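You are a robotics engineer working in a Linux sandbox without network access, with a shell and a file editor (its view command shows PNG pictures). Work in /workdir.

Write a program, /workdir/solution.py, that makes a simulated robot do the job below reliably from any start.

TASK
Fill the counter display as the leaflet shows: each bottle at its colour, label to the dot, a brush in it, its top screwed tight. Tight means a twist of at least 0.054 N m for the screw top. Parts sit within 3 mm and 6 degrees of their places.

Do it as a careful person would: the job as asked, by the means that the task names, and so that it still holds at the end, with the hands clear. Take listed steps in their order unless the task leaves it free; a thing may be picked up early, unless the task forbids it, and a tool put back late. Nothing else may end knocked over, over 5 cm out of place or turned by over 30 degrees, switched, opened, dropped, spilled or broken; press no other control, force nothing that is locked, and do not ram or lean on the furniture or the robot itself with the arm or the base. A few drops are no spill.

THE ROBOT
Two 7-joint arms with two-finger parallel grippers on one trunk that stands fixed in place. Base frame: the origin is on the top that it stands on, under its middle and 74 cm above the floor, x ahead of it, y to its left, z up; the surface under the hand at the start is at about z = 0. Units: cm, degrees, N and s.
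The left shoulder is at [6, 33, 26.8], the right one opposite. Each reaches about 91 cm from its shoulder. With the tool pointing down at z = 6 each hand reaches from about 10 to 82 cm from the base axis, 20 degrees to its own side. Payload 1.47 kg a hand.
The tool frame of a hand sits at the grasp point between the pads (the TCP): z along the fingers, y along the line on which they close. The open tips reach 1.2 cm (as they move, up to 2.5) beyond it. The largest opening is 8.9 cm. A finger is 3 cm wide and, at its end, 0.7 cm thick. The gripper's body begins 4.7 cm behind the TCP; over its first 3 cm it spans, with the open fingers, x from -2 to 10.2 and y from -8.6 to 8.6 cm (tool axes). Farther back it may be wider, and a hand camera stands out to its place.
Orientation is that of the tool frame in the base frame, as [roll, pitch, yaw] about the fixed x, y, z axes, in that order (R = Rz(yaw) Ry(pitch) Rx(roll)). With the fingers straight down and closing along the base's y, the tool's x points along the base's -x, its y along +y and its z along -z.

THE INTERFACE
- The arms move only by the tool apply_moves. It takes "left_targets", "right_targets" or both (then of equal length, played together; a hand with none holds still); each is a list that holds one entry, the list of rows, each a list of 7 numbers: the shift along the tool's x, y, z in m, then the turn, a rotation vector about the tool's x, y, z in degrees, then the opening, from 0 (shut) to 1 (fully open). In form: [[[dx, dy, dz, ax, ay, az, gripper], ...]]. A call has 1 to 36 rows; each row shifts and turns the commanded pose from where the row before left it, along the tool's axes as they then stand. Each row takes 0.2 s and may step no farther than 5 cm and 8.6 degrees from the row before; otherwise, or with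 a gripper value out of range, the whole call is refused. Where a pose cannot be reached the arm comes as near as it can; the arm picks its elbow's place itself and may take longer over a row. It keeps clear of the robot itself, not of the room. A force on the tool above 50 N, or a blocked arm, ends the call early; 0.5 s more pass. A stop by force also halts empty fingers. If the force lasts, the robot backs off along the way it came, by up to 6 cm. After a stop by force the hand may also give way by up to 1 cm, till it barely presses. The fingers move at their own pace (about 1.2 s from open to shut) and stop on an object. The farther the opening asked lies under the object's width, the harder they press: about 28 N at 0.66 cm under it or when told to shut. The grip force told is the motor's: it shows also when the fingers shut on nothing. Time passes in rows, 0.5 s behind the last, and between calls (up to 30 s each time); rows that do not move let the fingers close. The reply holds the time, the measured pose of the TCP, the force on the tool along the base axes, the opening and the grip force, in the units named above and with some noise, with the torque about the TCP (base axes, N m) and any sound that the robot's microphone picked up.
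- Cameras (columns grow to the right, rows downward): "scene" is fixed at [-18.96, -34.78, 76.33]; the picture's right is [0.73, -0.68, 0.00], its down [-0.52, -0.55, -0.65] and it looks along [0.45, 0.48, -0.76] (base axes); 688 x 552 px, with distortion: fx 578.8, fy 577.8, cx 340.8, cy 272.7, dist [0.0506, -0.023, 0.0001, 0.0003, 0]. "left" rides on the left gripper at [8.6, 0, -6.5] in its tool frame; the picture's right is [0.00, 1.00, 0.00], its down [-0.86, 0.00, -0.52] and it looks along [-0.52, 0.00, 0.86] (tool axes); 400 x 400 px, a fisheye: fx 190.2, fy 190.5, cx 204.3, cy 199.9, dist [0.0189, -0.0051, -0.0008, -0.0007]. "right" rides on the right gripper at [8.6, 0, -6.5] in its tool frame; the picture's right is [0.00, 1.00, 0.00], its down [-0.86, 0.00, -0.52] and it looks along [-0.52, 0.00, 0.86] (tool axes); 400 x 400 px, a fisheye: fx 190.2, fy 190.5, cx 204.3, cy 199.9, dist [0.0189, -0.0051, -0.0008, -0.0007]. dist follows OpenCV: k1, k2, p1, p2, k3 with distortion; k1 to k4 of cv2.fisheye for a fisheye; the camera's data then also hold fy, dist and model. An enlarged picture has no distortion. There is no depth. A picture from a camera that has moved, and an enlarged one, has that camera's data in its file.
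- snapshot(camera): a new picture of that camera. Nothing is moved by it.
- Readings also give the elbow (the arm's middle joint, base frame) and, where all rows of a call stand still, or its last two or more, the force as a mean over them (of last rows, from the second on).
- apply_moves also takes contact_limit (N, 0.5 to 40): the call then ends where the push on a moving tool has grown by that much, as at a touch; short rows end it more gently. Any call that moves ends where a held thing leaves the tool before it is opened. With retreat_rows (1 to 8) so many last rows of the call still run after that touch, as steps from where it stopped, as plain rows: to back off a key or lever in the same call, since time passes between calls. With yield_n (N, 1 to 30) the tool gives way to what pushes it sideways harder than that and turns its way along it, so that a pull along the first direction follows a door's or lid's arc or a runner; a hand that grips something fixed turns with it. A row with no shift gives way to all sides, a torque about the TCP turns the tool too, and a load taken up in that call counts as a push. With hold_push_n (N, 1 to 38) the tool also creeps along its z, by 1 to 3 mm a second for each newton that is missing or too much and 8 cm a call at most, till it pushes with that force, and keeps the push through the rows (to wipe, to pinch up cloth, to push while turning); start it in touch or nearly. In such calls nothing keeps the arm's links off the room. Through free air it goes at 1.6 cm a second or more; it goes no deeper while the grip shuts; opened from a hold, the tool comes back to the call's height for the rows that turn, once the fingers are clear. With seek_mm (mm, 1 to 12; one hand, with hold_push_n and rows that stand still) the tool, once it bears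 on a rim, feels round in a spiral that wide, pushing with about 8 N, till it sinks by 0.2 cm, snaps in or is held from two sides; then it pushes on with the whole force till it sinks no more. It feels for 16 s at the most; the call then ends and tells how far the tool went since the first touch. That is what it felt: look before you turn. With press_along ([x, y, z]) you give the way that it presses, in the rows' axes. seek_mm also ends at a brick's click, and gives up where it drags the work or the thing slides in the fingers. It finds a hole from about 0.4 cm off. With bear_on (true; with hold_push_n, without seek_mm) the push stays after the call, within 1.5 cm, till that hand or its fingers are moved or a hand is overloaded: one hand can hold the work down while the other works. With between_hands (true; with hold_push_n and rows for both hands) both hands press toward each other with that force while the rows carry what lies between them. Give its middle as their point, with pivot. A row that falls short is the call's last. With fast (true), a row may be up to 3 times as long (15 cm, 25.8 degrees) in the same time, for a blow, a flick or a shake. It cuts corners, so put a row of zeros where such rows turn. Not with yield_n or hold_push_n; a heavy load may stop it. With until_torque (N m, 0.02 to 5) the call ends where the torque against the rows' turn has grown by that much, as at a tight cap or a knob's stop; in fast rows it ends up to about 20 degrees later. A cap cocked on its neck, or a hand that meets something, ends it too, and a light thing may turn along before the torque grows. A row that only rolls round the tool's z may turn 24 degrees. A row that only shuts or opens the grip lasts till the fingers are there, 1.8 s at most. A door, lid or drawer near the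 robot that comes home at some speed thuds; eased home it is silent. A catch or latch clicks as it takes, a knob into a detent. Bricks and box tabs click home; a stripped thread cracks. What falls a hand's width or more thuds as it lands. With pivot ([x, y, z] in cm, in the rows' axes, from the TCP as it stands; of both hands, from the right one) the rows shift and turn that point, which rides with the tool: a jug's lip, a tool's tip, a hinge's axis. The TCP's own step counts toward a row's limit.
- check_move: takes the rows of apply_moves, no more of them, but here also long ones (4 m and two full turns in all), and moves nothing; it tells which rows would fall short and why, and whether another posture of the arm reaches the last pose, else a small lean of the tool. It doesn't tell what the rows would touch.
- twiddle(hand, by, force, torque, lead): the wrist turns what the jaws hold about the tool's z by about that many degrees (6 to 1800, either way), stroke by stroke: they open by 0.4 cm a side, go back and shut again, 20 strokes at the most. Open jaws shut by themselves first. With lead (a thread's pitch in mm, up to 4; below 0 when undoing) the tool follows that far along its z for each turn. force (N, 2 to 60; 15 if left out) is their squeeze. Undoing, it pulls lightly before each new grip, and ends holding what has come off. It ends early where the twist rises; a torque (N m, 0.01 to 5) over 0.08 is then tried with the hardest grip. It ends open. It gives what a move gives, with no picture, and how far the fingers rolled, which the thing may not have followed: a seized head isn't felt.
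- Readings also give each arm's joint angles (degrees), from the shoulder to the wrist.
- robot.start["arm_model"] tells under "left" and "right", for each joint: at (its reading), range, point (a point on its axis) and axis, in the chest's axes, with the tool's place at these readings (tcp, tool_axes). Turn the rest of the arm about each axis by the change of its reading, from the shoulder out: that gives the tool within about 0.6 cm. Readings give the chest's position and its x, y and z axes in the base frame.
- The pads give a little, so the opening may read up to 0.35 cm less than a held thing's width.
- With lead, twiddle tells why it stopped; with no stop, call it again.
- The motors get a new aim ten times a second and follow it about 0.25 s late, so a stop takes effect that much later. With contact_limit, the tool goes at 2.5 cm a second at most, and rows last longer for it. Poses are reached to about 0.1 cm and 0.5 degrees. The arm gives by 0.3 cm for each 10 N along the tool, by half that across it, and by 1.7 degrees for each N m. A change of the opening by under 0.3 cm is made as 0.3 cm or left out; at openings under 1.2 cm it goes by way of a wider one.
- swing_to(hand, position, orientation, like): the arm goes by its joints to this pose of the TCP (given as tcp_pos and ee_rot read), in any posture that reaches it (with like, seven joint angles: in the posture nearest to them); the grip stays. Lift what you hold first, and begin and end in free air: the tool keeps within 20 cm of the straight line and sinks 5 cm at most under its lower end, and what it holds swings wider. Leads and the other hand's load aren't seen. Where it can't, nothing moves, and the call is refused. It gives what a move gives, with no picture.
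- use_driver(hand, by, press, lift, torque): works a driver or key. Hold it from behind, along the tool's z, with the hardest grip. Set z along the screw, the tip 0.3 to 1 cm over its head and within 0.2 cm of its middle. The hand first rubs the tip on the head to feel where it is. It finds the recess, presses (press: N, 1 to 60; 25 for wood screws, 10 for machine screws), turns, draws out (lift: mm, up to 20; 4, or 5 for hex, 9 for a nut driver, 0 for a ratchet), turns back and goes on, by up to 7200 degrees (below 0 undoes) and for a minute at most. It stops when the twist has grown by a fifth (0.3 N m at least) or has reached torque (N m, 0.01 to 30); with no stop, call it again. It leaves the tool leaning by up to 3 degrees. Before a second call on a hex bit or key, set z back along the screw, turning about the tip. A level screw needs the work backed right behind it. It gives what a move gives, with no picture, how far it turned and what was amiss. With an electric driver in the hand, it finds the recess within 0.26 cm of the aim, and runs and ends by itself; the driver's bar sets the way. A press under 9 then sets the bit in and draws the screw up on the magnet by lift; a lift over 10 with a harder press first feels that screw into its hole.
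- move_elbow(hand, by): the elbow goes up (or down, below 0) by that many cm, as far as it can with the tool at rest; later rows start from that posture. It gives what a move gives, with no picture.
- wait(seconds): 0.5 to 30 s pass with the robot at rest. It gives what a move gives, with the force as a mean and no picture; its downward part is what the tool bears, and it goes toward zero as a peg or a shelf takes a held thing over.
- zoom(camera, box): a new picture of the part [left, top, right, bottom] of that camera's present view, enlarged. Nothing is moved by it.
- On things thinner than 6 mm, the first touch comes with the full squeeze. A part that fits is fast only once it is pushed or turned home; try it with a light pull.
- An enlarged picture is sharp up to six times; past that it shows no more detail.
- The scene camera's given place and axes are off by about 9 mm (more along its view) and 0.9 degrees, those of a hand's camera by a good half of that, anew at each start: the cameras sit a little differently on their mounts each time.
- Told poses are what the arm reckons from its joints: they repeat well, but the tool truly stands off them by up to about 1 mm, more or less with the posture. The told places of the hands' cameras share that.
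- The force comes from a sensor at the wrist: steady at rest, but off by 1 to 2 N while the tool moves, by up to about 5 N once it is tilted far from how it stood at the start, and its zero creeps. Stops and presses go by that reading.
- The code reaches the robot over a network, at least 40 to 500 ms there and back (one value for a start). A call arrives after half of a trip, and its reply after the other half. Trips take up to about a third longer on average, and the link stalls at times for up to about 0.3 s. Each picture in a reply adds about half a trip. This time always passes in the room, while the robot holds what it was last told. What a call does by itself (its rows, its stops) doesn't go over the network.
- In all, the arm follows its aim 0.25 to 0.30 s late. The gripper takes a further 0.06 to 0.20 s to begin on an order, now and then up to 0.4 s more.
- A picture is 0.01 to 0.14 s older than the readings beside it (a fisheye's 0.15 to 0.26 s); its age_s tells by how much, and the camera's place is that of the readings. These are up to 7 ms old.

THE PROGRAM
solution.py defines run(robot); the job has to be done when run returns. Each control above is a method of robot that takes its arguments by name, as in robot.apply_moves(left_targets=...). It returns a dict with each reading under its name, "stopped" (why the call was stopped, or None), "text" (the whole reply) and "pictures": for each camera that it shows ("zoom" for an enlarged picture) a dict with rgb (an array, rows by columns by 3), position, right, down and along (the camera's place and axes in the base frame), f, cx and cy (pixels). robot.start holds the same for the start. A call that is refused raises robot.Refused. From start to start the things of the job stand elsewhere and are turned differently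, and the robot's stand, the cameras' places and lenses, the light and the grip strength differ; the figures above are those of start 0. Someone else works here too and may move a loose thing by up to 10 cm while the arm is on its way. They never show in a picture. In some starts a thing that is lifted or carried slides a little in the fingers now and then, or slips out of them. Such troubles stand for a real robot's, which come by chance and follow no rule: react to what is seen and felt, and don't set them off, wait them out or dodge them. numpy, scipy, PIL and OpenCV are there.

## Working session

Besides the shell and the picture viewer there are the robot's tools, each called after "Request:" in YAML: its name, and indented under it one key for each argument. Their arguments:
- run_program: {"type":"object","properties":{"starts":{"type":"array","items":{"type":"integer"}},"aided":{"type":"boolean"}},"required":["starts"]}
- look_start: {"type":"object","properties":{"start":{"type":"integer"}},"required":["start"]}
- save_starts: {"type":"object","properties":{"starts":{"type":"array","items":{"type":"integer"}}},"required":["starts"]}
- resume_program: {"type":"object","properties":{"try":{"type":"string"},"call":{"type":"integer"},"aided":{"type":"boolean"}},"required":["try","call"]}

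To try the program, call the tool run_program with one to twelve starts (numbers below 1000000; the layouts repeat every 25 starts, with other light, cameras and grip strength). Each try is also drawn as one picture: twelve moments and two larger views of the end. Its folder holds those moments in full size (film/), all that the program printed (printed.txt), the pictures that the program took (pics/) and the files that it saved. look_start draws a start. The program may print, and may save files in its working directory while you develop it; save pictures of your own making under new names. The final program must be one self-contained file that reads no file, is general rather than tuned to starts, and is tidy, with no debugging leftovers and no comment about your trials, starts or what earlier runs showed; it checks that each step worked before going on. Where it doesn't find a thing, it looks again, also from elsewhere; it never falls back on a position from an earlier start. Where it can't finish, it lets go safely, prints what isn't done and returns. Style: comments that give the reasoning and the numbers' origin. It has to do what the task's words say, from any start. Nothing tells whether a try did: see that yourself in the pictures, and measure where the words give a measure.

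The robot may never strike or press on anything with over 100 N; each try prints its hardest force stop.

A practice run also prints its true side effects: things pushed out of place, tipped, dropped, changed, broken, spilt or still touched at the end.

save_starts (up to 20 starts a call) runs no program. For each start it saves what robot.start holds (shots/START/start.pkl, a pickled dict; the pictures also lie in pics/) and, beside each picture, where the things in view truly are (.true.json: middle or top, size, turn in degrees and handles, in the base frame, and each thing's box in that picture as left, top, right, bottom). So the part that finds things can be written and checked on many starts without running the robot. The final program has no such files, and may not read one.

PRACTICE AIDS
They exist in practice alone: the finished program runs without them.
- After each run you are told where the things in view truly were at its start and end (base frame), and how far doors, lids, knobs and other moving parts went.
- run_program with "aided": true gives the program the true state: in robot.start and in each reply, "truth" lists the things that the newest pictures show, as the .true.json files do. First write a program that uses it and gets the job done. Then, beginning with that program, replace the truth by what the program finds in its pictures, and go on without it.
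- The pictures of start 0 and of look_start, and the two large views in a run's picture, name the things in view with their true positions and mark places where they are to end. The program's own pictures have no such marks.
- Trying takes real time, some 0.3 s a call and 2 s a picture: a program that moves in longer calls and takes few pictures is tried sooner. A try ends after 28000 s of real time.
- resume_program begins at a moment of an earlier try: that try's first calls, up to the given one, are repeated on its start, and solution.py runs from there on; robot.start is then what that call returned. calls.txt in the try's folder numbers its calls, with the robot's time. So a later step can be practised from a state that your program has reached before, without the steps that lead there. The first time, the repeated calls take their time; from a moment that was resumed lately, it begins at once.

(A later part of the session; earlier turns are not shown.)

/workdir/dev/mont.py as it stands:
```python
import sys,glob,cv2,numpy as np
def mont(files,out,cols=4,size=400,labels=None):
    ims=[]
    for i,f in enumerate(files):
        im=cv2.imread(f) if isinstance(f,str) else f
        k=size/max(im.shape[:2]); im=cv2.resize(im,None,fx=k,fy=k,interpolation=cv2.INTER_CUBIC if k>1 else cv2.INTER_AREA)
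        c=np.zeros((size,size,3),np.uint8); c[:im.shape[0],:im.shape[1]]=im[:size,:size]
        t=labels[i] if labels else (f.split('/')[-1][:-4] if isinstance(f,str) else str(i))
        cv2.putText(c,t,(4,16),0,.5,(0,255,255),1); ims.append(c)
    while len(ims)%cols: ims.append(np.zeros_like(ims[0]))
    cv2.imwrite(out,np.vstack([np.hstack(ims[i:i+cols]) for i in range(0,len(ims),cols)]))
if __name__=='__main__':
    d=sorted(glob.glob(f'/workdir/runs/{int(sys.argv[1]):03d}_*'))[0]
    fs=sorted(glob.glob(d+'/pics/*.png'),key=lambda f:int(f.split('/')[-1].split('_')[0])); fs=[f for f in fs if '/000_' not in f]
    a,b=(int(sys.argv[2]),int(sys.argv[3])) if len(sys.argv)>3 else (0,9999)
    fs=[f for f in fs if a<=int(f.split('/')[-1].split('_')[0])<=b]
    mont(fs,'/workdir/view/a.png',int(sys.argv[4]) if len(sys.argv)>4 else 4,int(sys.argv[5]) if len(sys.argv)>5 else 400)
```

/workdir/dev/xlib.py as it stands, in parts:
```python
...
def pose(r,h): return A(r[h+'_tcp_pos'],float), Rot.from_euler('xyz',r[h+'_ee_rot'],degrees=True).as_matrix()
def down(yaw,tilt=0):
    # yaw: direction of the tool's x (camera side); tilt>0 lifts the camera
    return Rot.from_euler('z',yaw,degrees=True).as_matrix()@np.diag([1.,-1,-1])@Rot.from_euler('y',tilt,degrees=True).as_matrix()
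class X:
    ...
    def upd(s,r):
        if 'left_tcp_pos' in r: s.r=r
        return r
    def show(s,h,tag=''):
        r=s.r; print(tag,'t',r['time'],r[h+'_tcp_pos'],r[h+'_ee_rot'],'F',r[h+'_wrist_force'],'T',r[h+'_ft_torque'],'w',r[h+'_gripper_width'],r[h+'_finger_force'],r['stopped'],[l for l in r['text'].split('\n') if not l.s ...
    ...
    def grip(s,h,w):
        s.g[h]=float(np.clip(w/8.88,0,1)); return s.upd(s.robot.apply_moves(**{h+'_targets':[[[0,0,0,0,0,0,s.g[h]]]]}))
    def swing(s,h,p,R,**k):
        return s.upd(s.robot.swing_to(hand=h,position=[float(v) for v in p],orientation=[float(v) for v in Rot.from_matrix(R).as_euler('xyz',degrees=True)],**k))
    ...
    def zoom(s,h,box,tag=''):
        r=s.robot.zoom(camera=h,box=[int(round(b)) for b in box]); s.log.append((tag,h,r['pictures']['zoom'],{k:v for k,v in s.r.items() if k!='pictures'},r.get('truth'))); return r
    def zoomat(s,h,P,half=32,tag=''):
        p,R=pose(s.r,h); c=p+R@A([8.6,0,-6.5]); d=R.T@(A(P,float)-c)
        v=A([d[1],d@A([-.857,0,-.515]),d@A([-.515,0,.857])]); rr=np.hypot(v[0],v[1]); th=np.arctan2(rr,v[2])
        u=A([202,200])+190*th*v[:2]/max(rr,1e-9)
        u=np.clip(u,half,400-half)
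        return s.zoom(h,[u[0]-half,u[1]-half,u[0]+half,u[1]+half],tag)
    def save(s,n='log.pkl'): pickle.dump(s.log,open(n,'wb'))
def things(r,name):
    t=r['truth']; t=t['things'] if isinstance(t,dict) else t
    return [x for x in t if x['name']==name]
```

```bash
cd /workdir; cut -c1-130 runs/006*/printed.txt | head -24;  python3 dev/mont.py 6 0 999 9 210
```

```text
swing t 2.2 [24.98, -21.98, 28.02] [179.9, 0.0, -179.8] F [0.1, 0.0, 0.0] T [0.0, 0.02, 0.0] w 8.88 0.0 None []
 t 3.1 [25.01, -21.98, 28.03] [179.9, -0.2, -179.8] F [0.2, 0.0, -0.1] T [0.0, 0.04, -0.01] w 8.88 0.1 None []
[25, -10, 20] t 4.7 [24.96, -10.01, 20.0] [-179.8, -0.1, -179.9] F [-0.2, 0.2, 0.3] T [-0.01, -0.03, -0.01] w 8.88 0.0 None []
    t 5.6 [24.96, -10.04, 20.0] [179.9, 0.0, -179.9] F [0.0, -0.1, 0.2] T [0.02, 0.0, -0.01] w 8.88 0.1 None []
    t 6.5 [24.96, -10.04, 20.01] [179.9, 0.0, -179.9] F [0.1, -0.1, -0.1] T [0.01, 0.01, -0.01] w 8.88 0.0 None []
[25, -5, 15] t 8.4 [25.09, -5.01, 14.97] [-179.6, -10.0, 139.7] F [0.5, 0.1, -0.3] T [0.0, 0.07, 0.0] w 8.88 0.1 None []
    t 9.4 [25.07, -5.03, 14.99] [-179.7, -10.0, 139.9] F [0.0, 0.0, 0.2] T [0.0, 0.0, -0.01] w 8.88 0.0 None []
    t 10.3 [25.07, -5.03, 14.99] [-179.7, -10.0, 139.9] F [0.0, 0.0, 0.0] T [0.0, 0.01, -0.01] w 8.88 0.1 None []
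[25, -5, 12] t 11.3 [25.03, -5.01, 11.97] [-179.7, -10.0, 140.0] F [0.2, 0.0, -0.1] T [0.02, 0.04, -0.01] w 8.88 0.1 None []
    t 12.2 [25.05, -5.06, 11.99] [-180.0, -10.1, 140.0] F [-0.1, 0.0, -0.3] T [0.01, 0.0, -0.01] w 8.88 0.1 None []
    t 13.2 [25.06, -5.06, 11.99] [-180.0, -10.1, 140.0] F [0.0, 0.1, -0.1] T [-0.01, 0.0, -0.01] w 8.88 0.1 None []
[25.1, -5, 12] t 14.1 [25.14, -5.05, 11.99] [-180.0, -10.1, 140.0] F [-0.1, -0.1, 0.1] T [0.02, -0.02, -0.01] w 8.88 0.1 None []
    t 15.1 [25.14, -5.04, 11.99] [-180.0, -10.1, 140.0] F [-0.2, 0.1, 0.0] T [-0.01, -0.02, -0.01] w 8.88 0.0 None []
    t 16.0 [25.14, -5.05, 11.99] [-180.0, -10.1, 140.0] F [0.1, 0.0, -0.1] T [0.0, 0.01, 0.0] w 8.88 0.0 None []
[25.1, -5.03, 12] t 16.9 [25.14, -5.05, 11.99] [-180.0, -10.1, 140.0] F [-0.1, 0.0, 0.0] T [0.01, 0.0, -0.01] w 8.88 0.1 None []
    t 18.0 [25.14, -5.05, 11.99] [-180.0, -10.1, 140.0] F [0.0, 0.0, -0.1] T [0.0, 0.0, -0.01] w 8.88 0.0 None []
    t 19.0 [25.14, -5.04, 11.99] [-180.0, -10.1, 140.0] F [-0.1, 0.0, -0.2] T [0.0, 0.0, -0.01] w 8.88 0.1 None []
[25, -22, 28] t 20.9 [24.95, -22.01, 27.96] [179.7, 0.2, 179.8] F [0.0, -0.3, -0.4] T [0.03, 0.01, 0.0] w 8.88 0.1 None []
    t 21.8 [24.96, -22.03, 27.99] [-180.0, 0.1, 179.7] F [0.1, 0.0, -0.2] T [0.0, 0.02, -0.01] w 8.88 0.1 None []
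    t 22.8 [24.96, -22.04, 27.98] [-180.0, 0.1, 179.7] F [0.1, 0.1, -0.1] T [-0.01, 0.03, -0.01] w 8.88 0.1 None []
cal t 30.6 [19.5, -0.61, 17.76] [-180.0, 0.1, -179.8] F [0.1, 0.0, 0.0] T [-0.01, 0.02, 0.0] w 8.88 0.0 None []
cal t 34.0 [18.33, 4.38, 12.12] [-179.9, 20.1, -179.8] F [-0.1, 0.0, 0.2] T [-0.02, 0.0, -0.02] w 8.88 0.2 None []
cal t 38.6 [25.28, -5.62, 11.18] [-179.8, -20.0, -179.9] F [0.1, 0.3, -0.2] T [-0.03, 0.03, 0.01] w 8.88 0.0 None []
cal t 43.0 [20.39, -0.46, 15.9] [179.8, 0.0, 120.0] F [0.2, 0.2, 0.0] T [-0.03, 0.03, 0.0] w 8.88 0.0 None []
```

View /workdir/view/a.png

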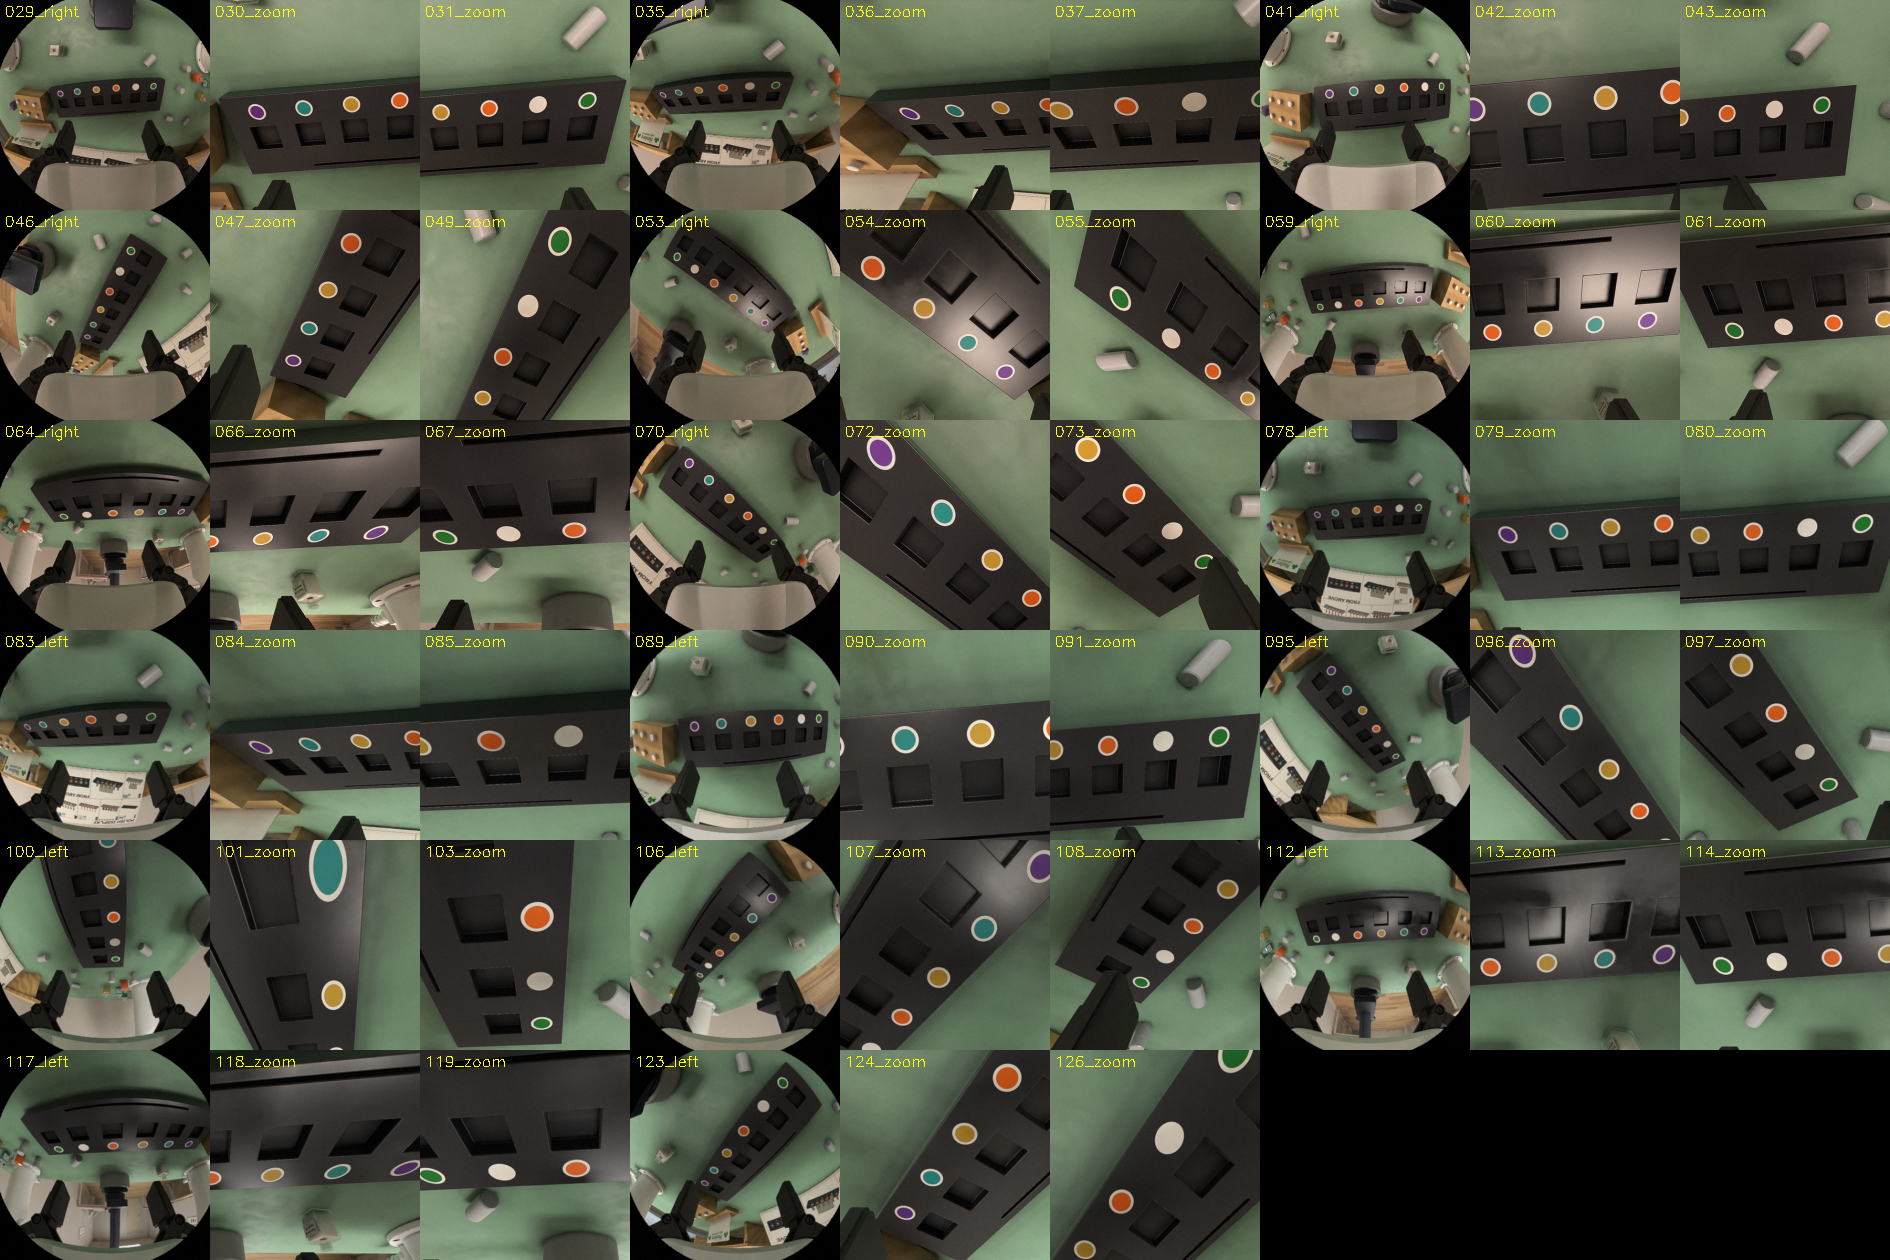

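```bash
cd /workdir; cat > dev/pic.py <<'EOF'
import numpy as np, cv2, pickle, glob
from scipy.spatial.transform import Rotation as Rot
from scipy.optimize import least_squares
from scipy import ndimage
A=np.array
class Pic:
    def __init__(s,d,fix=None):
        s.d=d; s.rgb=d['rgb']; s.c0=A(d['position'],float)
        M=A([d['right'],d['down'],d['along']],float).T; u,_,v=np.linalg.svd(M); s.R0=u@v
        s.f=A([d['f'],d.get('fy',d['f'])]); s.pp=A([d['cx'],d['cy']]); s.model=d.get('model'); s.k=d.get('dist')
        s.setfix(np.zeros(6) if fix is None else fix)
    def setfix(s,fix):
        s.c=s.c0+s.R0@fix[:3]; s.R=s.R0@Rot.from_rotvec(fix[3:6]).as_matrix()
    def pix(s,v):
        if s.model=='fisheye':
            r=np.hypot(v[...,0],v[...,1])+1e-12; t=np.arctan2(r,v[...,2]); k=s.k; t2=t*t
            q=v[...,:2]*(t*(1+t2*(k[0]+t2*(k[1]+t2*(k[2]+t2*k[3]))))/r)[...,None]
            q[t>1.5]=1e3
        else:
            q=v[...,:2]/np.maximum(v[...,2:],1e-6)
            if s.model=='radial':
                r2=np.minimum((q*q).sum(-1,keepdims=True),1.5); q=q*(1+s.k[0]*r2+s.k[1]*r2*r2)
        return q*s.f+s.pp
    def proj(s,P): return s.pix((A(P,float)-s.c)@s.R)
    def sample(s,P,img=None):
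        u=s.proj(P).astype(np.float32); img=s.rgb if img is None else img
        return cv2.remap(img,u[...,0],u[...,1],cv2.INTER_LINEAR)
    def top(s,c,z,half,res,yaw=0):
        g=np.arange(-half,half+1e-6,res); a=np.radians(yaw); ex=A([np.cos(a),np.sin(a),0]); ey=A([-np.sin(a),np.cos(a),0])
        P=A([c[0],c[1],z])+g[None,:,None]*ex-g[:,None,None]*ey
        return s.sample(P)
def load(n,name='log.pkl'): return pickle.load(open(glob.glob(f'/workdir/runs/{n:03d}_*')[0]+'/'+name,'rb'))
EOF
cat > dev/t1.py <<'EOF'
from pic import *
L=load(6)
for h in('right','left'):
    e=[l for l in L if l[1]==h][0]; p=Pic(e[2]); r=e[3]
    R=Rot.from_euler('xyz',r[h+'_ee_rot'],degrees=True).as_matrix(); print(h,R.T@(p.c-r[h+'_tcp_pos']),(R.T@p.R).T.round(3).tolist(),p.f,p.pp)
for i in range(0,25,2):
    s=pickle.load(open(f'/workdir/shots/{i}/start.pkl','rb'))
    o=[]
    for h in('right','left'):
        p=Pic(s['pictures'][h]); R=Rot.from_euler('xyz',s[h+'_ee_rot'],degrees=True).as_matrix(); o+=[(R.T@(p.c-s[h+'_tcp_pos'])).round(2),(R.T@p.R)[:,2].round(3),p.f[0],p.pp,p.rgb.shape[:2],p.model]
    print(i,*o)
def ring(p,c,z,rad):
    a=np.linspace(0,2*np.pi,48,endpoint=False); D=np.c_[np.cos(a),np.sin(a),0*a]
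    g=p.rgb.min(2).astype(np.float32); c=A([c[0],c[1],z])
    for span in(.7,.3,.15):
        r=rad+np.arange(-span,span,.01)
        P=c+D[:,None]*r[None,:,None]; u=p.proj(P)
        if u.min()<1 or u.max()>398: return None
        v=ndimage.gaussian_filter1d(p.sample(P,g),3,axis=1,order=1)
        e=r[v.argmin(1)]; ok=np.ones(48,bool)
        for it in range(4):
            M=np.c_[D[:,:2],np.ones(48)]; sol=np.linalg.lstsq(M[ok],e[ok],rcond=None)[0]; res=e-M@sol; ok=abs(res)<max(2*np.median(abs(res)),.02)
        c=c+[sol[0],sol[1],0]
    return c,sol[2],np.percentile(abs(res),85)
yaw=np.radians(-85); ex=A([np.cos(yaw),np.sin(yaw)]); ey=A([-np.sin(yaw),np.cos(yaw)])
obs=[]
for n,(tag,h,d,r,_) in enumerate(L):
    if 'model' in d: continue
    p=Pic(d); g=(p.top([23.2,-.6],2.2,16,.05,-85).min(2)).astype(np.float32)
    yy,xx=np.mgrid[-26:27,-26:27]*.05; rr=np.hypot(xx,yy); T=((rr>.75)&(rr<.95)).astype(np.float32)
    m=cv2.matchTemplate(g,T,cv2.TM_CCOEFF_NORMED)
    for k in range(6):
        x0=(k-2.5)*4.8; y0=-2.8; i,j=int((16-y0)/.05)-26,int((16+x0)/.05)-26
        w=m[i-24:i+25,j-24:j+25]; a,b=np.unravel_index(w.argmax(),w.shape)
        c=A([23.2,-.6])+ex*(x0+(b-24)*.05)+ey*(y0-(a-24)*.05)
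        f=ring(p,c,2.2,.95)
        if f and f[2]<.03 and abs(f[1]-.95)<.15: obs.append((h,n,k,(f[0]-p.c)@p.R,f[1]))
print(len(obs),np.median([o[4] for o in obs]))
for h in('right','left'):
    O=[o for o in obs if o[0]==h]; pics={o[1]:Pic(L[o[1]][2]) for o in O}
    def res(x):
        for p in pics.values(): p.setfix(x[:6])
        e=A([np.cos(x[9]),np.sin(x[9]),0]); out=[]
        for _,n,k,v,_ in O:
            P=x[6:9]+e*(k-2.5)*x[10]; p=pics[n]; w=(P-p.c)@p.R; out.append(w/np.linalg.norm(w)*np.linalg.norm(v)-v)
        return np.ravel(out)
    s=least_squares(res,[0,0,0,0,0,0,20.5,-.8,2.2,yaw,4.8])
    print(h,s.x[:3].round(3),np.degrees(s.x[3:6]).round(2),s.x[6:9].round(3),np.degrees(s.x[9]),s.x[10],'rms',np.sqrt((s.fun**2).reshape(-1,3).sum(1).mean()))
    pickle.dump(s.x,open(f'/workdir/dev/fix13_{h}.pkl','wb'))
    r=s.fun.reshape(-1,3)
    for n in pics: print(n,r[[o[1]==n for o in O]].mean(0).round(3),end=' ')
    print()
EOF
cd dev; python3 t1.py
```

```text
right [ 8.62925279 -0.11983986 -6.43507068] [[-0.001, 1.0, -0.001], [-0.856, -0.002, -0.516], [-0.516, 0.0, 0.856]] [190.2 190.5] [204.3 199.9]
left [ 8.71725989  0.09576164 -6.42046803] [[-0.002, 1.0, 0.0], [-0.856, -0.002, -0.516], [-0.516, -0.001, 0.856]] [190.2 190.5] [204.3 199.9]
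0 [ 8.49 -0.   -6.45] [-0.517 -0.001  0.856] 190.2 [204.3 199.9] (400, 400) fisheye [ 8.68 -0.08 -6.42] [-0.517  0.     0.856] 190.2 [204.3 199.9] (400, 400) fisheye
2 [ 8.76 -0.   -6.44] [-0.517  0.001  0.856] 190.2 [204.3 199.9] (400, 400) fisheye [ 8.57  0.06 -6.4 ] [-0.517 -0.     0.856] 190.2 [204.3 199.9] (400, 400) fisheye
4 [ 8.56 -0.02 -6.42] [-0.519 -0.001  0.855] 190.2 [204.3 199.9] (400, 400) fisheye [ 8.68 -0.04 -6.43] [-0.518 -0.001  0.855] 190.2 [204.3 199.9] (400, 400) fisheye
6 [ 8.57  0.1  -6.44] [-0.516 -0.     0.856] 190.2 [204.3 199.9] (400, 400) fisheye [ 8.59 -0.07 -6.41] [-0.517 -0.001  0.856] 190.2 [204.3 199.9] (400, 400) fisheye
8 [ 8.63 -0.12 -6.42] [-0.518 -0.001  0.856] 190.2 [204.3 199.9] (400, 400) fisheye [ 8.72  0.04 -6.42] [-0.517  0.     0.856] 190.2 [204.3 199.9] (400, 400) fisheye
10 [ 8.74  0.09 -6.43] [-0.516 -0.     0.857] 190.2 [204.3 199.9] (400, 400) fisheye [ 8.56  0.02 -6.41] [-0.516 -0.001  0.857] 190.2 [204.3 199.9] (400, 400) fisheye
12 [ 8.66 -0.14 -6.44] [-0.519  0.001  0.855] 190.2 [204.3 199.9] (400, 400) fisheye [ 8.74  0.04 -6.39] [-0.518  0.001  0.855] 190.2 [204.3 199.9] (400, 400) fisheye
14 [ 8.57  0.04 -6.43] [-0.517 -0.     0.856] 190.2 [204.3 199.9] (400, 400) fisheye [ 8.61 -0.04 -6.43] [-0.517 -0.001  0.856] 190.2 [204.3 199.9] (400, 400) fisheye
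16 [ 8.68 -0.08 -6.48] [-0.515 -0.001  0.857] 190.2 [204.3 199.9] (400, 400) fisheye [ 8.66  0.04 -6.39] [-0.516 -0.001  0.857] 190.2 [204.3 199.9] (400, 400) fisheye
18 [ 8.77  0.06 -6.47] [-0.517 -0.001  0.856] 190.2 [204.3 199.9] (400, 400) fisheye [ 8.57  0.06 -6.43] [-0.516 -0.     0.856] 190.2 [204.3 199.9] (400, 400) fisheye
20 [ 8.67 -0.13 -6.44] [-0.518  0.     0.856] 190.2 [204.3 199.9] (400, 400) fisheye [ 8.7   0.07 -6.42] [-0.518 -0.002  0.855] 190.2 [204.3 199.9] (400, 400) fisheye
22 [ 8.55 -0.   -6.47] [-0.517  0.001  0.856] 190.2 [204.3 199.9] (400, 400) fisheye [ 8.67 -0.06 -6.43] [-0.517 -0.     0.856] 190.2 [204.3 199.9] (400, 400) fisheye
24 [ 8.72 -0.12 -6.42] [-0.517  0.001  0.856] 190.2 [204.3 199.9] (400, 400) fisheye [ 8.68  0.12 -6.4 ] [-0.517 -0.     0.856] 190.2 [204.3 199.9] (400, 400) fisheye
101 0.8627083333333331
right [-0.344  0.343 -1.121] [-0.21  0.62 -0.11] [19.979 -1.062  2.231] -84.8164692812061 4.993069634425735 rms 0.014369386241188815
1 [-0.008 -0.012 -0.003] 2 [-0.004 -0.008 -0.001] 4 [0.009 0.005 0.008] 5 [-0.006  0.006  0.001] 7 [-0.005 -0.015 -0.002] 8 [-0.005 -0.006  0.002] 10 [-0.001  0.011  0.   ] 11 [-0.004  0.008  0.002] 13 [-0.     0.    -0.001] 14 [-0.003 -0.004 -0.004] 16 [-0.007 -0.001  0.001] 17 [-0.002 -0.001  0.   ] 19 [ 0.012  0.    -0.008] 20 [ 0.005 -0.022 -0.   ] 22 [0.012 0.018 0.008] 23 [ 0.017  0.024 -0.   ] 
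left [-0.066 -0.394  1.146] [-0.39 -0.26 -0.45] [19.907 -0.851  2.174] -84.96361149781663 5.00005087848423 rms 0.01667459067694734
25 [-0.002 -0.004 -0.002] 26 [ 0.001 -0.005 -0.001] 28 [-0.002  0.013 -0.   ] 29 [-0.001  0.002  0.   ] 31 [-0.015  0.001  0.   ] 32 [-0.011  0.007  0.008] 34 [-0.004  0.023  0.005] 35 [-0.009  0.018  0.002] 37 [0.016 0.008 0.005] 38 [ 0.012 -0.001 -0.001] 40 [0.002 0.007 0.002] 41 [0.009 0.007 0.003] 43 [ 0.002 -0.016 -0.002] 44 [ 0.003 -0.022 -0.001] 46 [ 0.015  0.006 -0.008] 47 [ 0.016 -0.008  0.   ] 49 [-0.012 -0.014 -0.002] 50 [-0.008 -0.025 -0.009] 
```

```bash
cd /workdir/dev; cat > t2.py <<'EOF'
from pic import *
L=load(6)
for h in('right','left'):
    for e in [l for l in L if l[1]==h][::3]:
        p=Pic(e[2]); r=e[3]
        R=Rot.from_euler('xyz',r[h+'_ee_rot'],degrees=True).as_matrix(); print(h,(R.T@(p.c-r[h+'_tcp_pos'])).round(2),(R.T@p.R)[:,2].round(3))
x=pickle.load(open('fix13_right.pkl','rb'))
L5=load(5)
yaw=np.degrees(x[9]); ex=A([np.cos(x[9]),np.sin(x[9])]); ey=A([-ex[1],ex[0]])
ims=[]
for i in (3,5,6):
    p=Pic(L5[i][2],x[:6]); c=x[6:8]+ex*7.5+ey*3.5
    im=p.top(c,x[8],4.5,.015,yaw); im=(255*(im/255.)**.6).astype(np.uint8)
    for k in range(-4,5):
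        q=int(300+k/.015); cv2.line(im,(q,0),(q,12),(255,255,0)); cv2.line(im,(0,q),(12,q),(255,255,0))
    ims.append(im)
cv2.imwrite('../view/a.png',np.hstack(ims)[:,:,::-1])
EOF
python3 t2.py
```

```text
right [ 8.63 -0.12 -6.44] [-0.516  0.     0.856]
right [ 8.66 -0.12 -6.46] [-0.517 -0.001  0.856]
right [ 8.62 -0.13 -6.45] [-0.517  0.001  0.856]
right [ 8.54 -0.07 -6.43] [-0.516 -0.     0.857]
right [ 8.52  0.08 -6.43] [-0.517 -0.002  0.856]
right [ 8.58  0.13 -6.44] [-0.518 -0.001  0.855]
right [ 8.58  0.13 -6.44] [-0.517 -0.002  0.856]
right [ 8.74 -0.07 -6.4 ] [-0.517  0.     0.856]
left [ 8.72  0.1  -6.42] [-0.516 -0.001  0.856]
left [ 8.73  0.1  -6.44] [-0.517 -0.001  0.856]
left [ 8.71  0.06 -6.39] [-0.517  0.001  0.856]
left [ 8.67  0.14 -6.39] [-0.517 -0.001  0.856]
left [ 8.6   0.09 -6.37] [-0.518 -0.001  0.855]
left [ 8.54  0.03 -6.39] [-0.518 -0.001  0.855]
left [ 8.54 -0.07 -6.4 ] [-0.517 -0.002  0.856]
left [ 8.6  -0.08 -6.35] [-0.518 -0.002  0.855]
left [ 8.73  0.   -6.38] [-0.516 -0.001  0.856]
```

View /workdir/view/a.png

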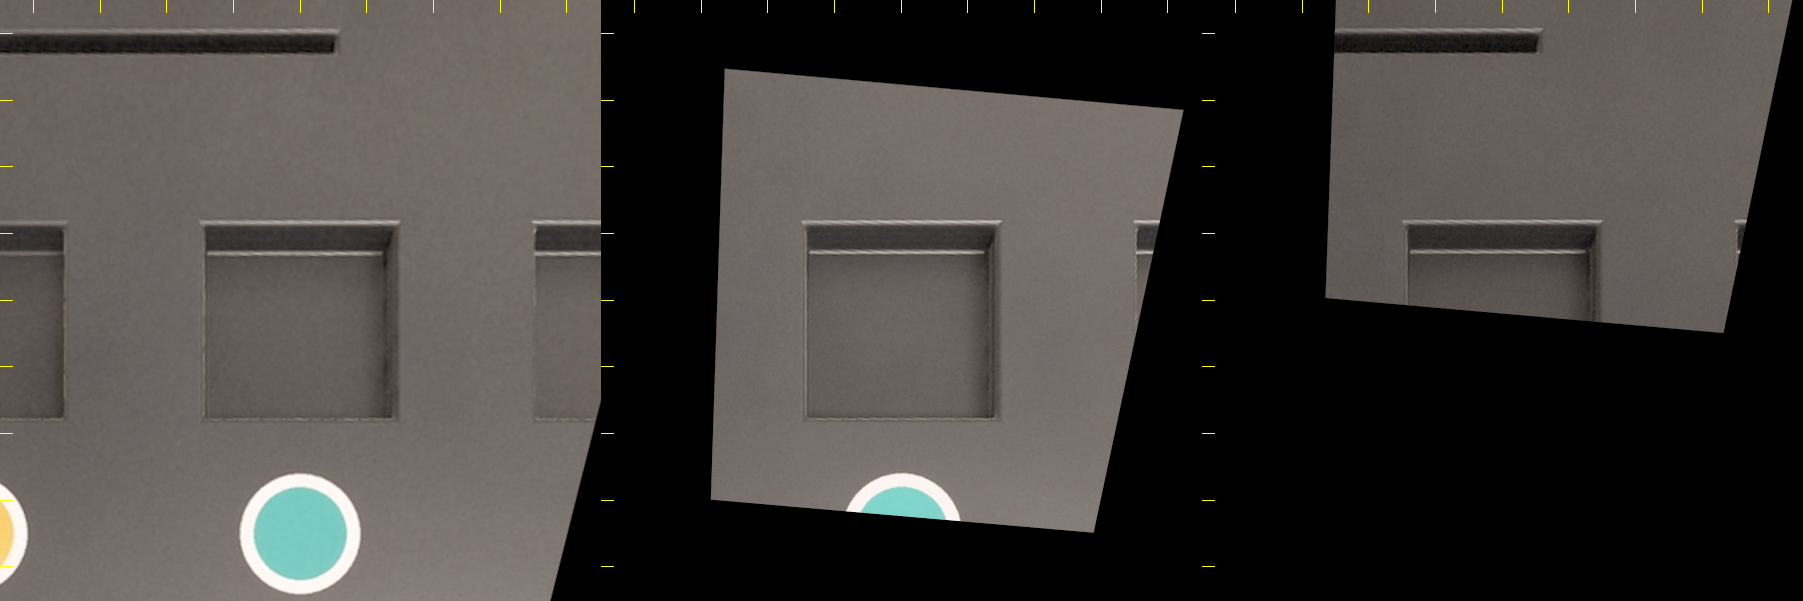

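```bash
cd /workdir; python3 - <<'EOF'
s=open('dev/xlib.py').read()
s+='''
def go(x,h,p,R=None,step=4,ang=8,still=1,**k):
    """move with the commanded pose tracked"""
    if not hasattr(x,'cmd'): x.cmd={}
    frm=x.cmd.get(h) or pose(x.r,h); R=frm[1] if R is None else R
    rows=x.rows(h,p,R,step,ang,frm)+[[0,0,0,0,0,0,x.g[h]]]*still
    for i in range(0,len(rows),36):
        r=x.upd(x.robot.apply_moves(**{h+'_targets':[rows[i:i+36]]},**k))
        if r['stopped']: break
    x.cmd[h]=None if (r['stopped'] or 'hold_push_n' in k) else (A(p,float),R)
    return r
def sw(x,h,p,R,**k):
    if not hasattr(x,'cmd'): x.cmd={}
    x.swing(h,p,R,**k); x.cmd[h]=(A(p,float),R)
def held(x,h,tag,z=2,half=45):
    p,R=pose(x.r,h); return x.zoomat(h,p+R@A([0,0,z]),half,tag)
def tr(r,name,near):
    t=sorted(things(r,name),key=lambda t:np.hypot(t['centre'][0]-near[0],t['centre'][1]-near[1]))
    if t: print('   TRUE',name,{k:v for k,v in t[0].items() if k not in('name','box','size')})
'''
open('dev/xlib.py','w').write(s)
EOF
cat > dev/e3.py <<'EOF'
def run(robot):
    x=X(robot); t0=time.time()
    h='right'; yaw=-84.9; a=np.radians(yaw); ex=A([np.cos(a),np.sin(a)]); ey=A([-ex[1],ex[0]])
    D=A([19.93,-.94]); pk=D+ex*7.5+ey*3.2
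    sw(x,'left',[25,45,30],down(180))
    sw(x,h,[25,-33,25],down(180-23)); x.grip(h,5)
    go(x,h,[25.1,-36.4,10],down(157)); held(x,h,'above',6)
    go(x,h,[25.1,-36.4,4.5],contact_limit=8); x.show(h,'down'); held(x,h,'around')
    x.grip(h,2.0); x.show(h,'grip'); held(x,h,'grip')
    go(x,h,[25.1,-36.4,14]); x.show(h,'lift'); tr(held(x,h,'lift'),'square bottle',[25,-36])
    go(x,h,[*pk,14],down(yaw+180)); go(x,h,[*pk,7.3]); x.show(h,'hover'); tr(held(x,h,'hover',3),'square bottle',pk)
    go(x,h,[*pk,4.5],step=.15,contact_limit=5); x.show(h,'in'); tr(held(x,h,'in',3),'square bottle',pk)
    x.grip(h,3.8); x.show(h,'open'); go(x,h,[*pk,14]); tr(held(x,h,'out',10),'square bottle',pk)
    # brush
    b=[22.5,-21.0]; x.grip(h,2.6)
    go(x,h,[*b,11],down(171)); held(x,h,'above',5)
    go(x,h,[*b,7.6],step=.3,contact_limit=5); x.show(h,'down'); held(x,h,'around')
    x.grip(h,.4); x.show(h,'grip'); held(x,h,'grip')
    go(x,h,[*b,15],step=1); x.show(h,'lift'); tr(held(x,h,'lift',4),'bottle brush insert',b)
    go(x,h,[*pk,15],down(yaw+270)); go(x,h,[*pk,13.4]);x.show(h,'hover'); tr(held(x,h,'hover',5),'bottle brush insert',pk)
    x.zoom('scene',[330,250,430,350])
    go(x,h,[*pk,7],step=.15,contact_limit=4); x.show(h,'in'); tr(held(x,h,'in',3),'bottle brush insert',pk)
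    x.grip(h,2.6); x.show(h,'open'); go(x,h,[*pk,15]); tr(held(x,h,'out',9),'bottle brush insert',pk)
    x.save(); print(time.time()-t0)
EOF
cat dev/xlib.py dev/e3.py > solution.py
```

```text
(no output)
```

Request:
run_program:
  starts: [13]
  aided: true

```text
start 13: the program ran to its end; ended at 56 s after 37 calls; force stops 0; side effects: none; picture: runs/007_start13/film.png
truly, at the start (base frame, cm): counter display middle [23.2, -0.6, 1.1], turned -85.0 degrees; square bottle middle [12.9, 40.9, 2.5], turned 80.0 degrees; bottle brush insert middle [22.5, -21.0, 3.4], turned -99.0 degrees; square bottle middle [9.7, -12.7, 2.5], turned 169.0 degrees; bottle brush insert middle [22.0, -24.5, 3.4], turned -99.0 degrees; square bottle middle [14.5, 27.6, 2.5], turned -159.0 degrees; bottle brush insert middle [21.4, -27.9, 3.4], turned -99.0 degrees; square bottle middle [21.1, 33.4, 2.5], turned -99.0 degrees; bottle brush insert middle [26.5, -21.6, 3.4], turned -99.0 degrees; square bottle middle [15.7, 34.8, 2.5], turned 4.0 degrees; bottle brush insert middle [25.9, -25.1, 3.4], turned -99.0 degrees; square bottle middle [25.1, -36.4, 2.5], turned -23.0 degrees; bottle brush insert middle [25.4, -28.6, 3.4], turned -99.0 degrees; header card middle [35.6, -29.7, 6.1], turned -88.0 degrees; screw top middle [12.5, 10.0, 1.0], turned 140.0 degrees; screw top middle [12.5, 21.7, 1.7], turned -62.0 degrees
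truly, at the end (base frame, cm): counter display middle [23.2, -0.6, 1.1], turned -85.0 degrees; square bottle middle [12.9, 40.9, 2.5], turned 80.0 degrees; bottle brush insert middle [23.9, -8.1, 4.5], turned -85.0 degrees; square bottle middle [9.7, -12.7, 2.5], turned 169.0 degrees; bottle brush insert middle [22.0, -24.5, 3.4], turned -99.0 degrees; square bottle middle [14.5, 27.6, 2.5], turned -159.0 degrees; bottle brush insert middle [21.4, -28.0, 3.4], turned -99.0 degrees; square bottle middle [21.1, 33.4, 2.5], turned -99.0 degrees; bottle brush insert middle [26.5, -21.7, 3.4], turned -99.0 degrees; square bottle middle [15.7, 34.8, 2.5], turned 4.0 degrees; bottle brush insert middle [25.9, -25.1, 3.4], turned -99.0 degrees; square bottle middle [23.9, -8.2, 3.7], turned -85.0 degrees; bottle brush insert middle [25.4, -28.6, 3.4], turned -99.0 degrees; header card middle [35.6, -29.7, 6.1], turned -88.0 degrees; screw top middle [12.5, 10.0, 1.0], turned 140.0 degrees; screw top middle [12.5, 21.7, 1.7], turned -62.0 degrees
-36.4, 12.0], 'yaw': -23.0, 'tilt': 0, 'foot_top_z': [9.5, 14.4]}
hover t 20.9 [23.78, -8.12, 7.3] [-180.0, -0.1, 95.2] F [-0.1, -0.1, -0.4] T [0.02, -0.01, 0.0] w 2.8 27.9 None []
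   TRUE square bottle {'centre': [23.8, -8.2, 5.3], 'yaw': -85.0, 'tilt': 0, 'foot_top_z': [2.8, 7.7]}
in t 24.7 [23.85, -8.08, 5.68] [-180.0, -0.1, 95.2] F [-0.3, 0.2, 0.2] T [-0.01, 0.01, -0.01] w 2.8 27.8 stopped in row 13 (right hand): the force on the tool changed by as much as was asked; the commanded pose now lies on the row's line, as far along as the tool got ["stopped in row 13 (right hand): the force on the tool changed by as much as was asked; the commanded pose now lies on the row's line, as far along as the tool got"]
   TRUE square bottle {'centre': [23.9, -8.2, 3.7], 'yaw': -85.0, 'tilt': 0, 'foot_top_z': [1.2, 6.1]}
open t 26.4 [23.85, -8.08, 5.68] [-180.0, -0.1, 95.2] F [0.0, 0.0, -0.1] T [-0.01, 0.0, 0.0] w 3.84 0.1 None []
   TRUE square bottle {'centre': [23.9, -8.2, 3.7], 'yaw': -85.0, 'tilt': 0, 'foot_top_z': [1.2, 6.1]}
down t 36.2 [22.4, -21.03, 7.66] [-180.0, 0.1, 170.8] F [0.0, -0.1, 0.1] T [0.02, 0.0, -0.01] w 2.64 0.2 None []
grip t 38.6 [22.39, -21.03, 7.66] [-180.0, 0.1, 170.8] F [-0.2, -0.1, 0.3] T [0.01, -0.02, 0.0] w 1.2 24.8 None []
lift t 41.5 [22.4, -21.03, 15.15] [179.9, 0.1, 170.8] F [0.1, 0.1, 0.0] T [-0.02, 0.01, -0.01] w 1.2 24.9 None []
   TRUE bottle brush insert {'centre': [22.5, -21.1, 10.9], 'yaw': -99.0, 'tilt': 1, 'foot_top_z': [8.3, 13.5]}
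hover t 44.7 [23.75, -8.16, 13.51] [-180.0, 0.1, -175.1] F [0.3, 0.0, 0.2] T [-0.01, 0.04, -0.01] w 1.2 24.1 None []
   TRUE bottle brush insert {'centre': [23.9, -8.2, 9.3], 'yaw': -85.0, 'tilt': 1, 'foot_top_z': [6.6, 11.9]}
in t 53.0 [23.76, -8.11, 8.74] [-180.0, 0.1, -175.1] F [0.0, 0.0, 0.2] T [0.0, 0.01, 0.0] w 1.2 24.7 stopped in row 34 (right hand): the force on the tool changed by as much as was asked; the commanded pose now lies on the row's line, as far along as the tool got ["stopped in row 34 (right hand): the force on the tool changed by as much as was asked; the commanded pose now lies on the row's line, as far along as the tool got"]
   TRUE bottle brush insert {'centre': [23.9, -8.1, 4.5], 'yaw': -85.0, 'tilt': 1, 'foot_top_z': [1.9, 7.1]}
open t 54.5 [23.76, -8.11, 8.73] [-180.0, 0.1, -175.1] F [0.0, -0.1, 0.1] T [0.01, 0.0, -0.01] w 2.56 0.1 None []
   TRUE bottle brush insert {'centre': [23.9, -8.1, 4.5], 'yaw': -85.0, 'tilt': 0, 'foot_top_z': [1.9, 7.1]}
27.877381086349487
```

```bash
cd /workdir; cut -c1-230 runs/007*/printed.txt | head -14;  python3 dev/mont.py 7 0 999 5 360
```

```text
down t 12.2 [25.06, -36.39, 4.49] [-180.0, -0.1, 157.0] F [-0.2, 0.0, 0.1] T [0.01, -0.03, -0.01] w 5.0 0.0 None []
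grip t 14.8 [25.08, -36.38, 4.5] [-180.0, 0.0, 157.0] F [0.0, 0.0, 0.0] T [0.01, 0.0, -0.01] w 2.8 27.1 None []
lift t 16.6 [25.06, -36.39, 14.04] [-180.0, -0.1, 157.0] F [0.0, 0.1, -0.4] T [-0.01, 0.0, -0.01] w 2.8 27.4 None []
   TRUE square bottle {'centre': [25.1, -36.4, 12.0], 'yaw': -23.0, 'tilt': 0, 'foot_top_z': [9.5, 14.4]}
hover t 20.9 [23.78, -8.12, 7.3] [-180.0, -0.1, 95.2] F [-0.1, -0.1, -0.4] T [0.02, -0.01, 0.0] w 2.8 27.9 None []
   TRUE square bottle {'centre': [23.8, -8.2, 5.3], 'yaw': -85.0, 'tilt': 0, 'foot_top_z': [2.8, 7.7]}
in t 24.7 [23.85, -8.08, 5.68] [-180.0, -0.1, 95.2] F [-0.3, 0.2, 0.2] T [-0.01, 0.01, -0.01] w 2.8 27.8 stopped in row 13 (right hand): the force on the tool changed by as much as was asked; the commanded pose now lies on the row
   TRUE square bottle {'centre': [23.9, -8.2, 3.7], 'yaw': -85.0, 'tilt': 0, 'foot_top_z': [1.2, 6.1]}
open t 26.4 [23.85, -8.08, 5.68] [-180.0, -0.1, 95.2] F [0.0, 0.0, -0.1] T [-0.01, 0.0, 0.0] w 3.84 0.1 None []
   TRUE square bottle {'centre': [23.9, -8.2, 3.7], 'yaw': -85.0, 'tilt': 0, 'foot_top_z': [1.2, 6.1]}
down t 36.2 [22.4, -21.03, 7.66] [-180.0, 0.1, 170.8] F [0.0, -0.1, 0.1] T [0.02, 0.0, -0.01] w 2.64 0.2 None []
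grip t 38.6 [22.39, -21.03, 7.66] [-180.0, 0.1, 170.8] F [-0.2, -0.1, 0.3] T [0.01, -0.02, 0.0] w 1.2 24.8 None []
lift t 41.5 [22.4, -21.03, 15.15] [179.9, 0.1, 170.8] F [0.1, 0.1, 0.0] T [-0.02, 0.01, -0.01] w 1.2 24.9 None []
   TRUE bottle brush insert {'centre': [22.5, -21.1, 10.9], 'yaw': -99.0, 'tilt': 1, 'foot_top_z': [8.3, 13.5]}
```

View /workdir/view/a.png

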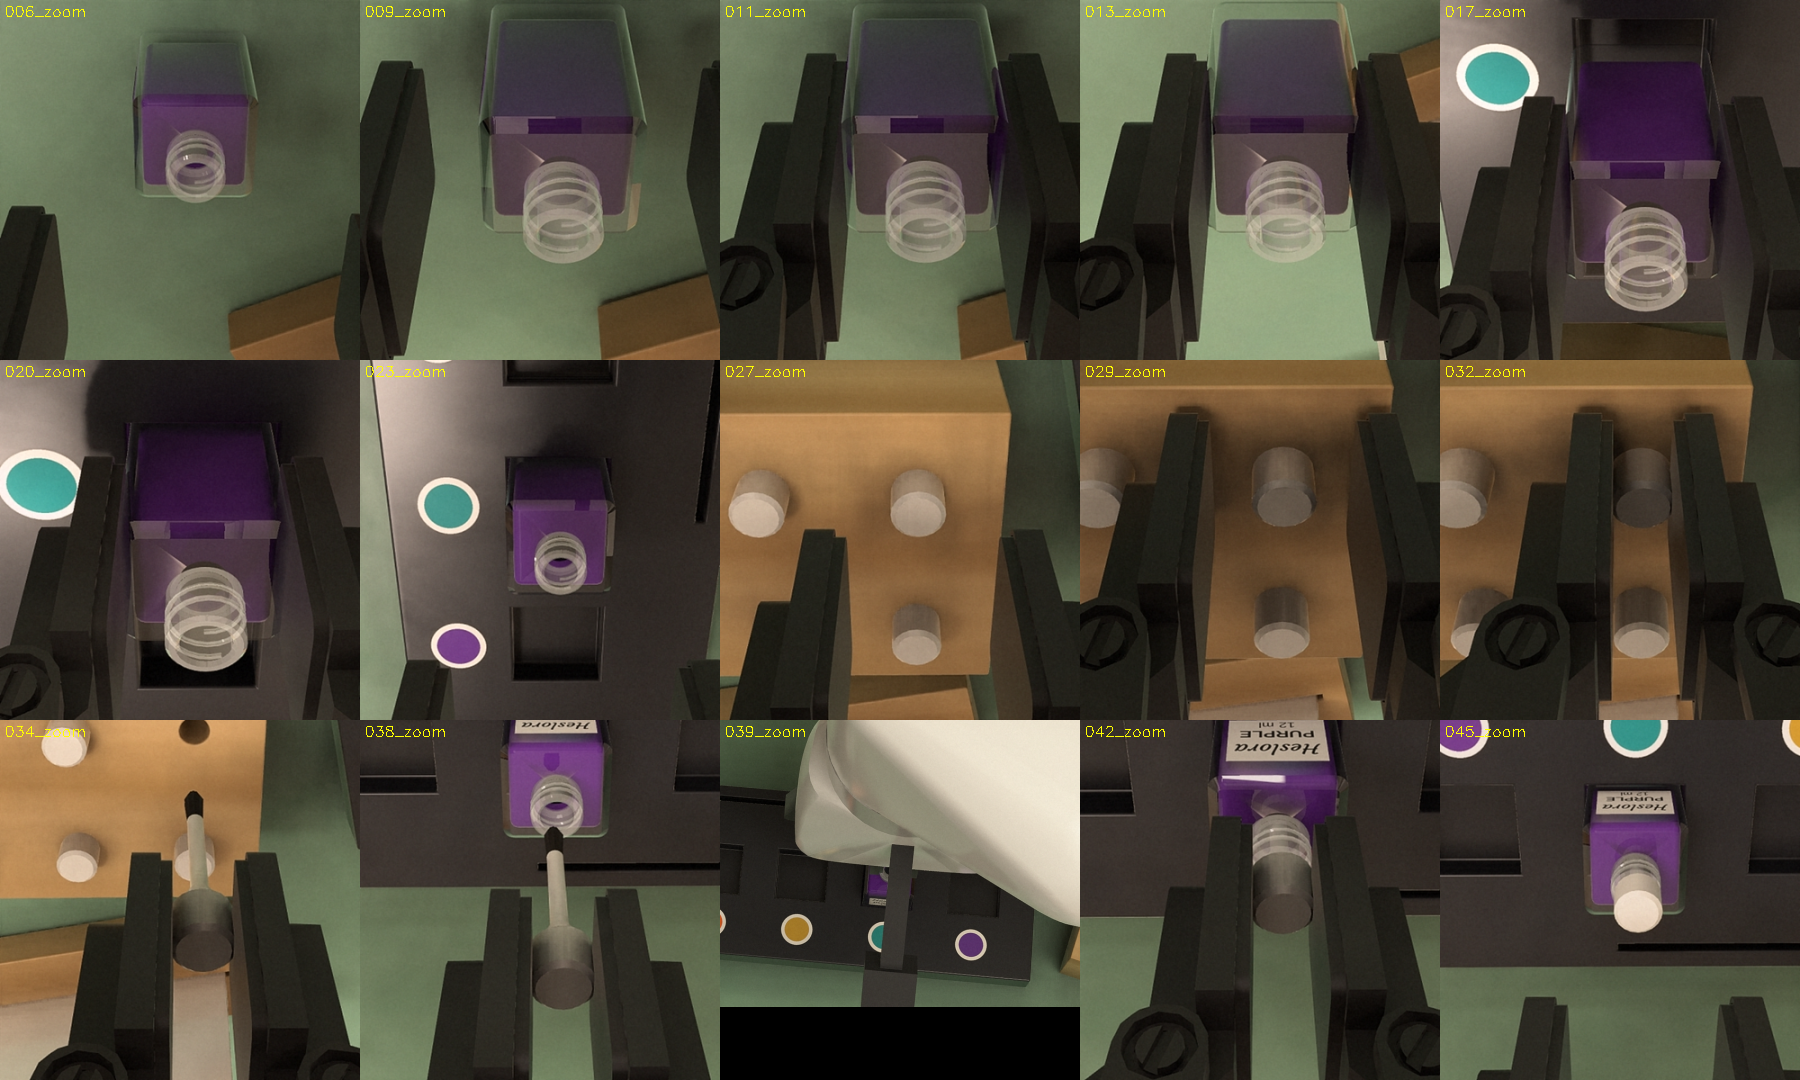

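```bash
cd /workdir; cat > dev/e4.py <<'EOF'
def run(robot):
    x=X(robot); t0=time.time()
    h='left'; yaw=-84.9; a=np.radians(yaw); ex=A([np.cos(a),np.sin(a)]); ey=A([-ex[1],ex[0]])
    D=A([19.93,-.94]); pk=D+ex*7.5+ey*3.2
    sw(x,'right',[25,-45,30],down(180))
    # look at lying tops from both ends
    for P,yw in [([31.2,21.8,1],160),([31.2,21.8,1],340)]:
        R=down(yw); p=A(P)+[0,0,8]
        sw(x,h,p+[0,0,12],R); go(x,h,p); tr(x.zoomat(h,P,30,'lying'),'screw top',P)
    go(x,h,p+[0,0,12])
    t=[19.3,21.4]
    sw(x,h,[*t,20],down(0)); x.grip(h,4)
    go(x,h,[*t,9]); x.show(h,'above'); held(x,h,'above',6)
    go(x,h,[*t,3.9],contact_limit=8); x.show(h,'down'); held(x,h,'around')
    x.grip(h,1.1); x.show(h,'grip'); held(x,h,'grip')
    go(x,h,[*t,15]); x.show(h,'lift'); tr(held(x,h,'lift'),'screw top',t)
    go(x,h,[*pk,15],down(0)); go(x,h,[*pk,11.5]); x.show(h,'hover'); tr(held(x,h,'hover',3),'screw top',pk)
    go(x,h,[*pk,8],step=.15,contact_limit=4); x.show(h,'in'); tr(held(x,h,'in',3),'screw top',pk)
    print(x.r['text'])
    for i in range(14):
        r=x.upd(robot.twiddle(hand=h,by=90,force=15,torque=.07,lead=3)); x.show(h,'tw'); tr(held(x,h,'tw',3),'screw top',pk)
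    x.save(); print(time.time()-t0)
EOF
cat dev/xlib.py dev/e4.py > solution.py; tail -3 runs/007*/calls.txt
```

```text
35 54.5 s apply_moves
36 55.8 s apply_moves
37 56.1 s zoom
```

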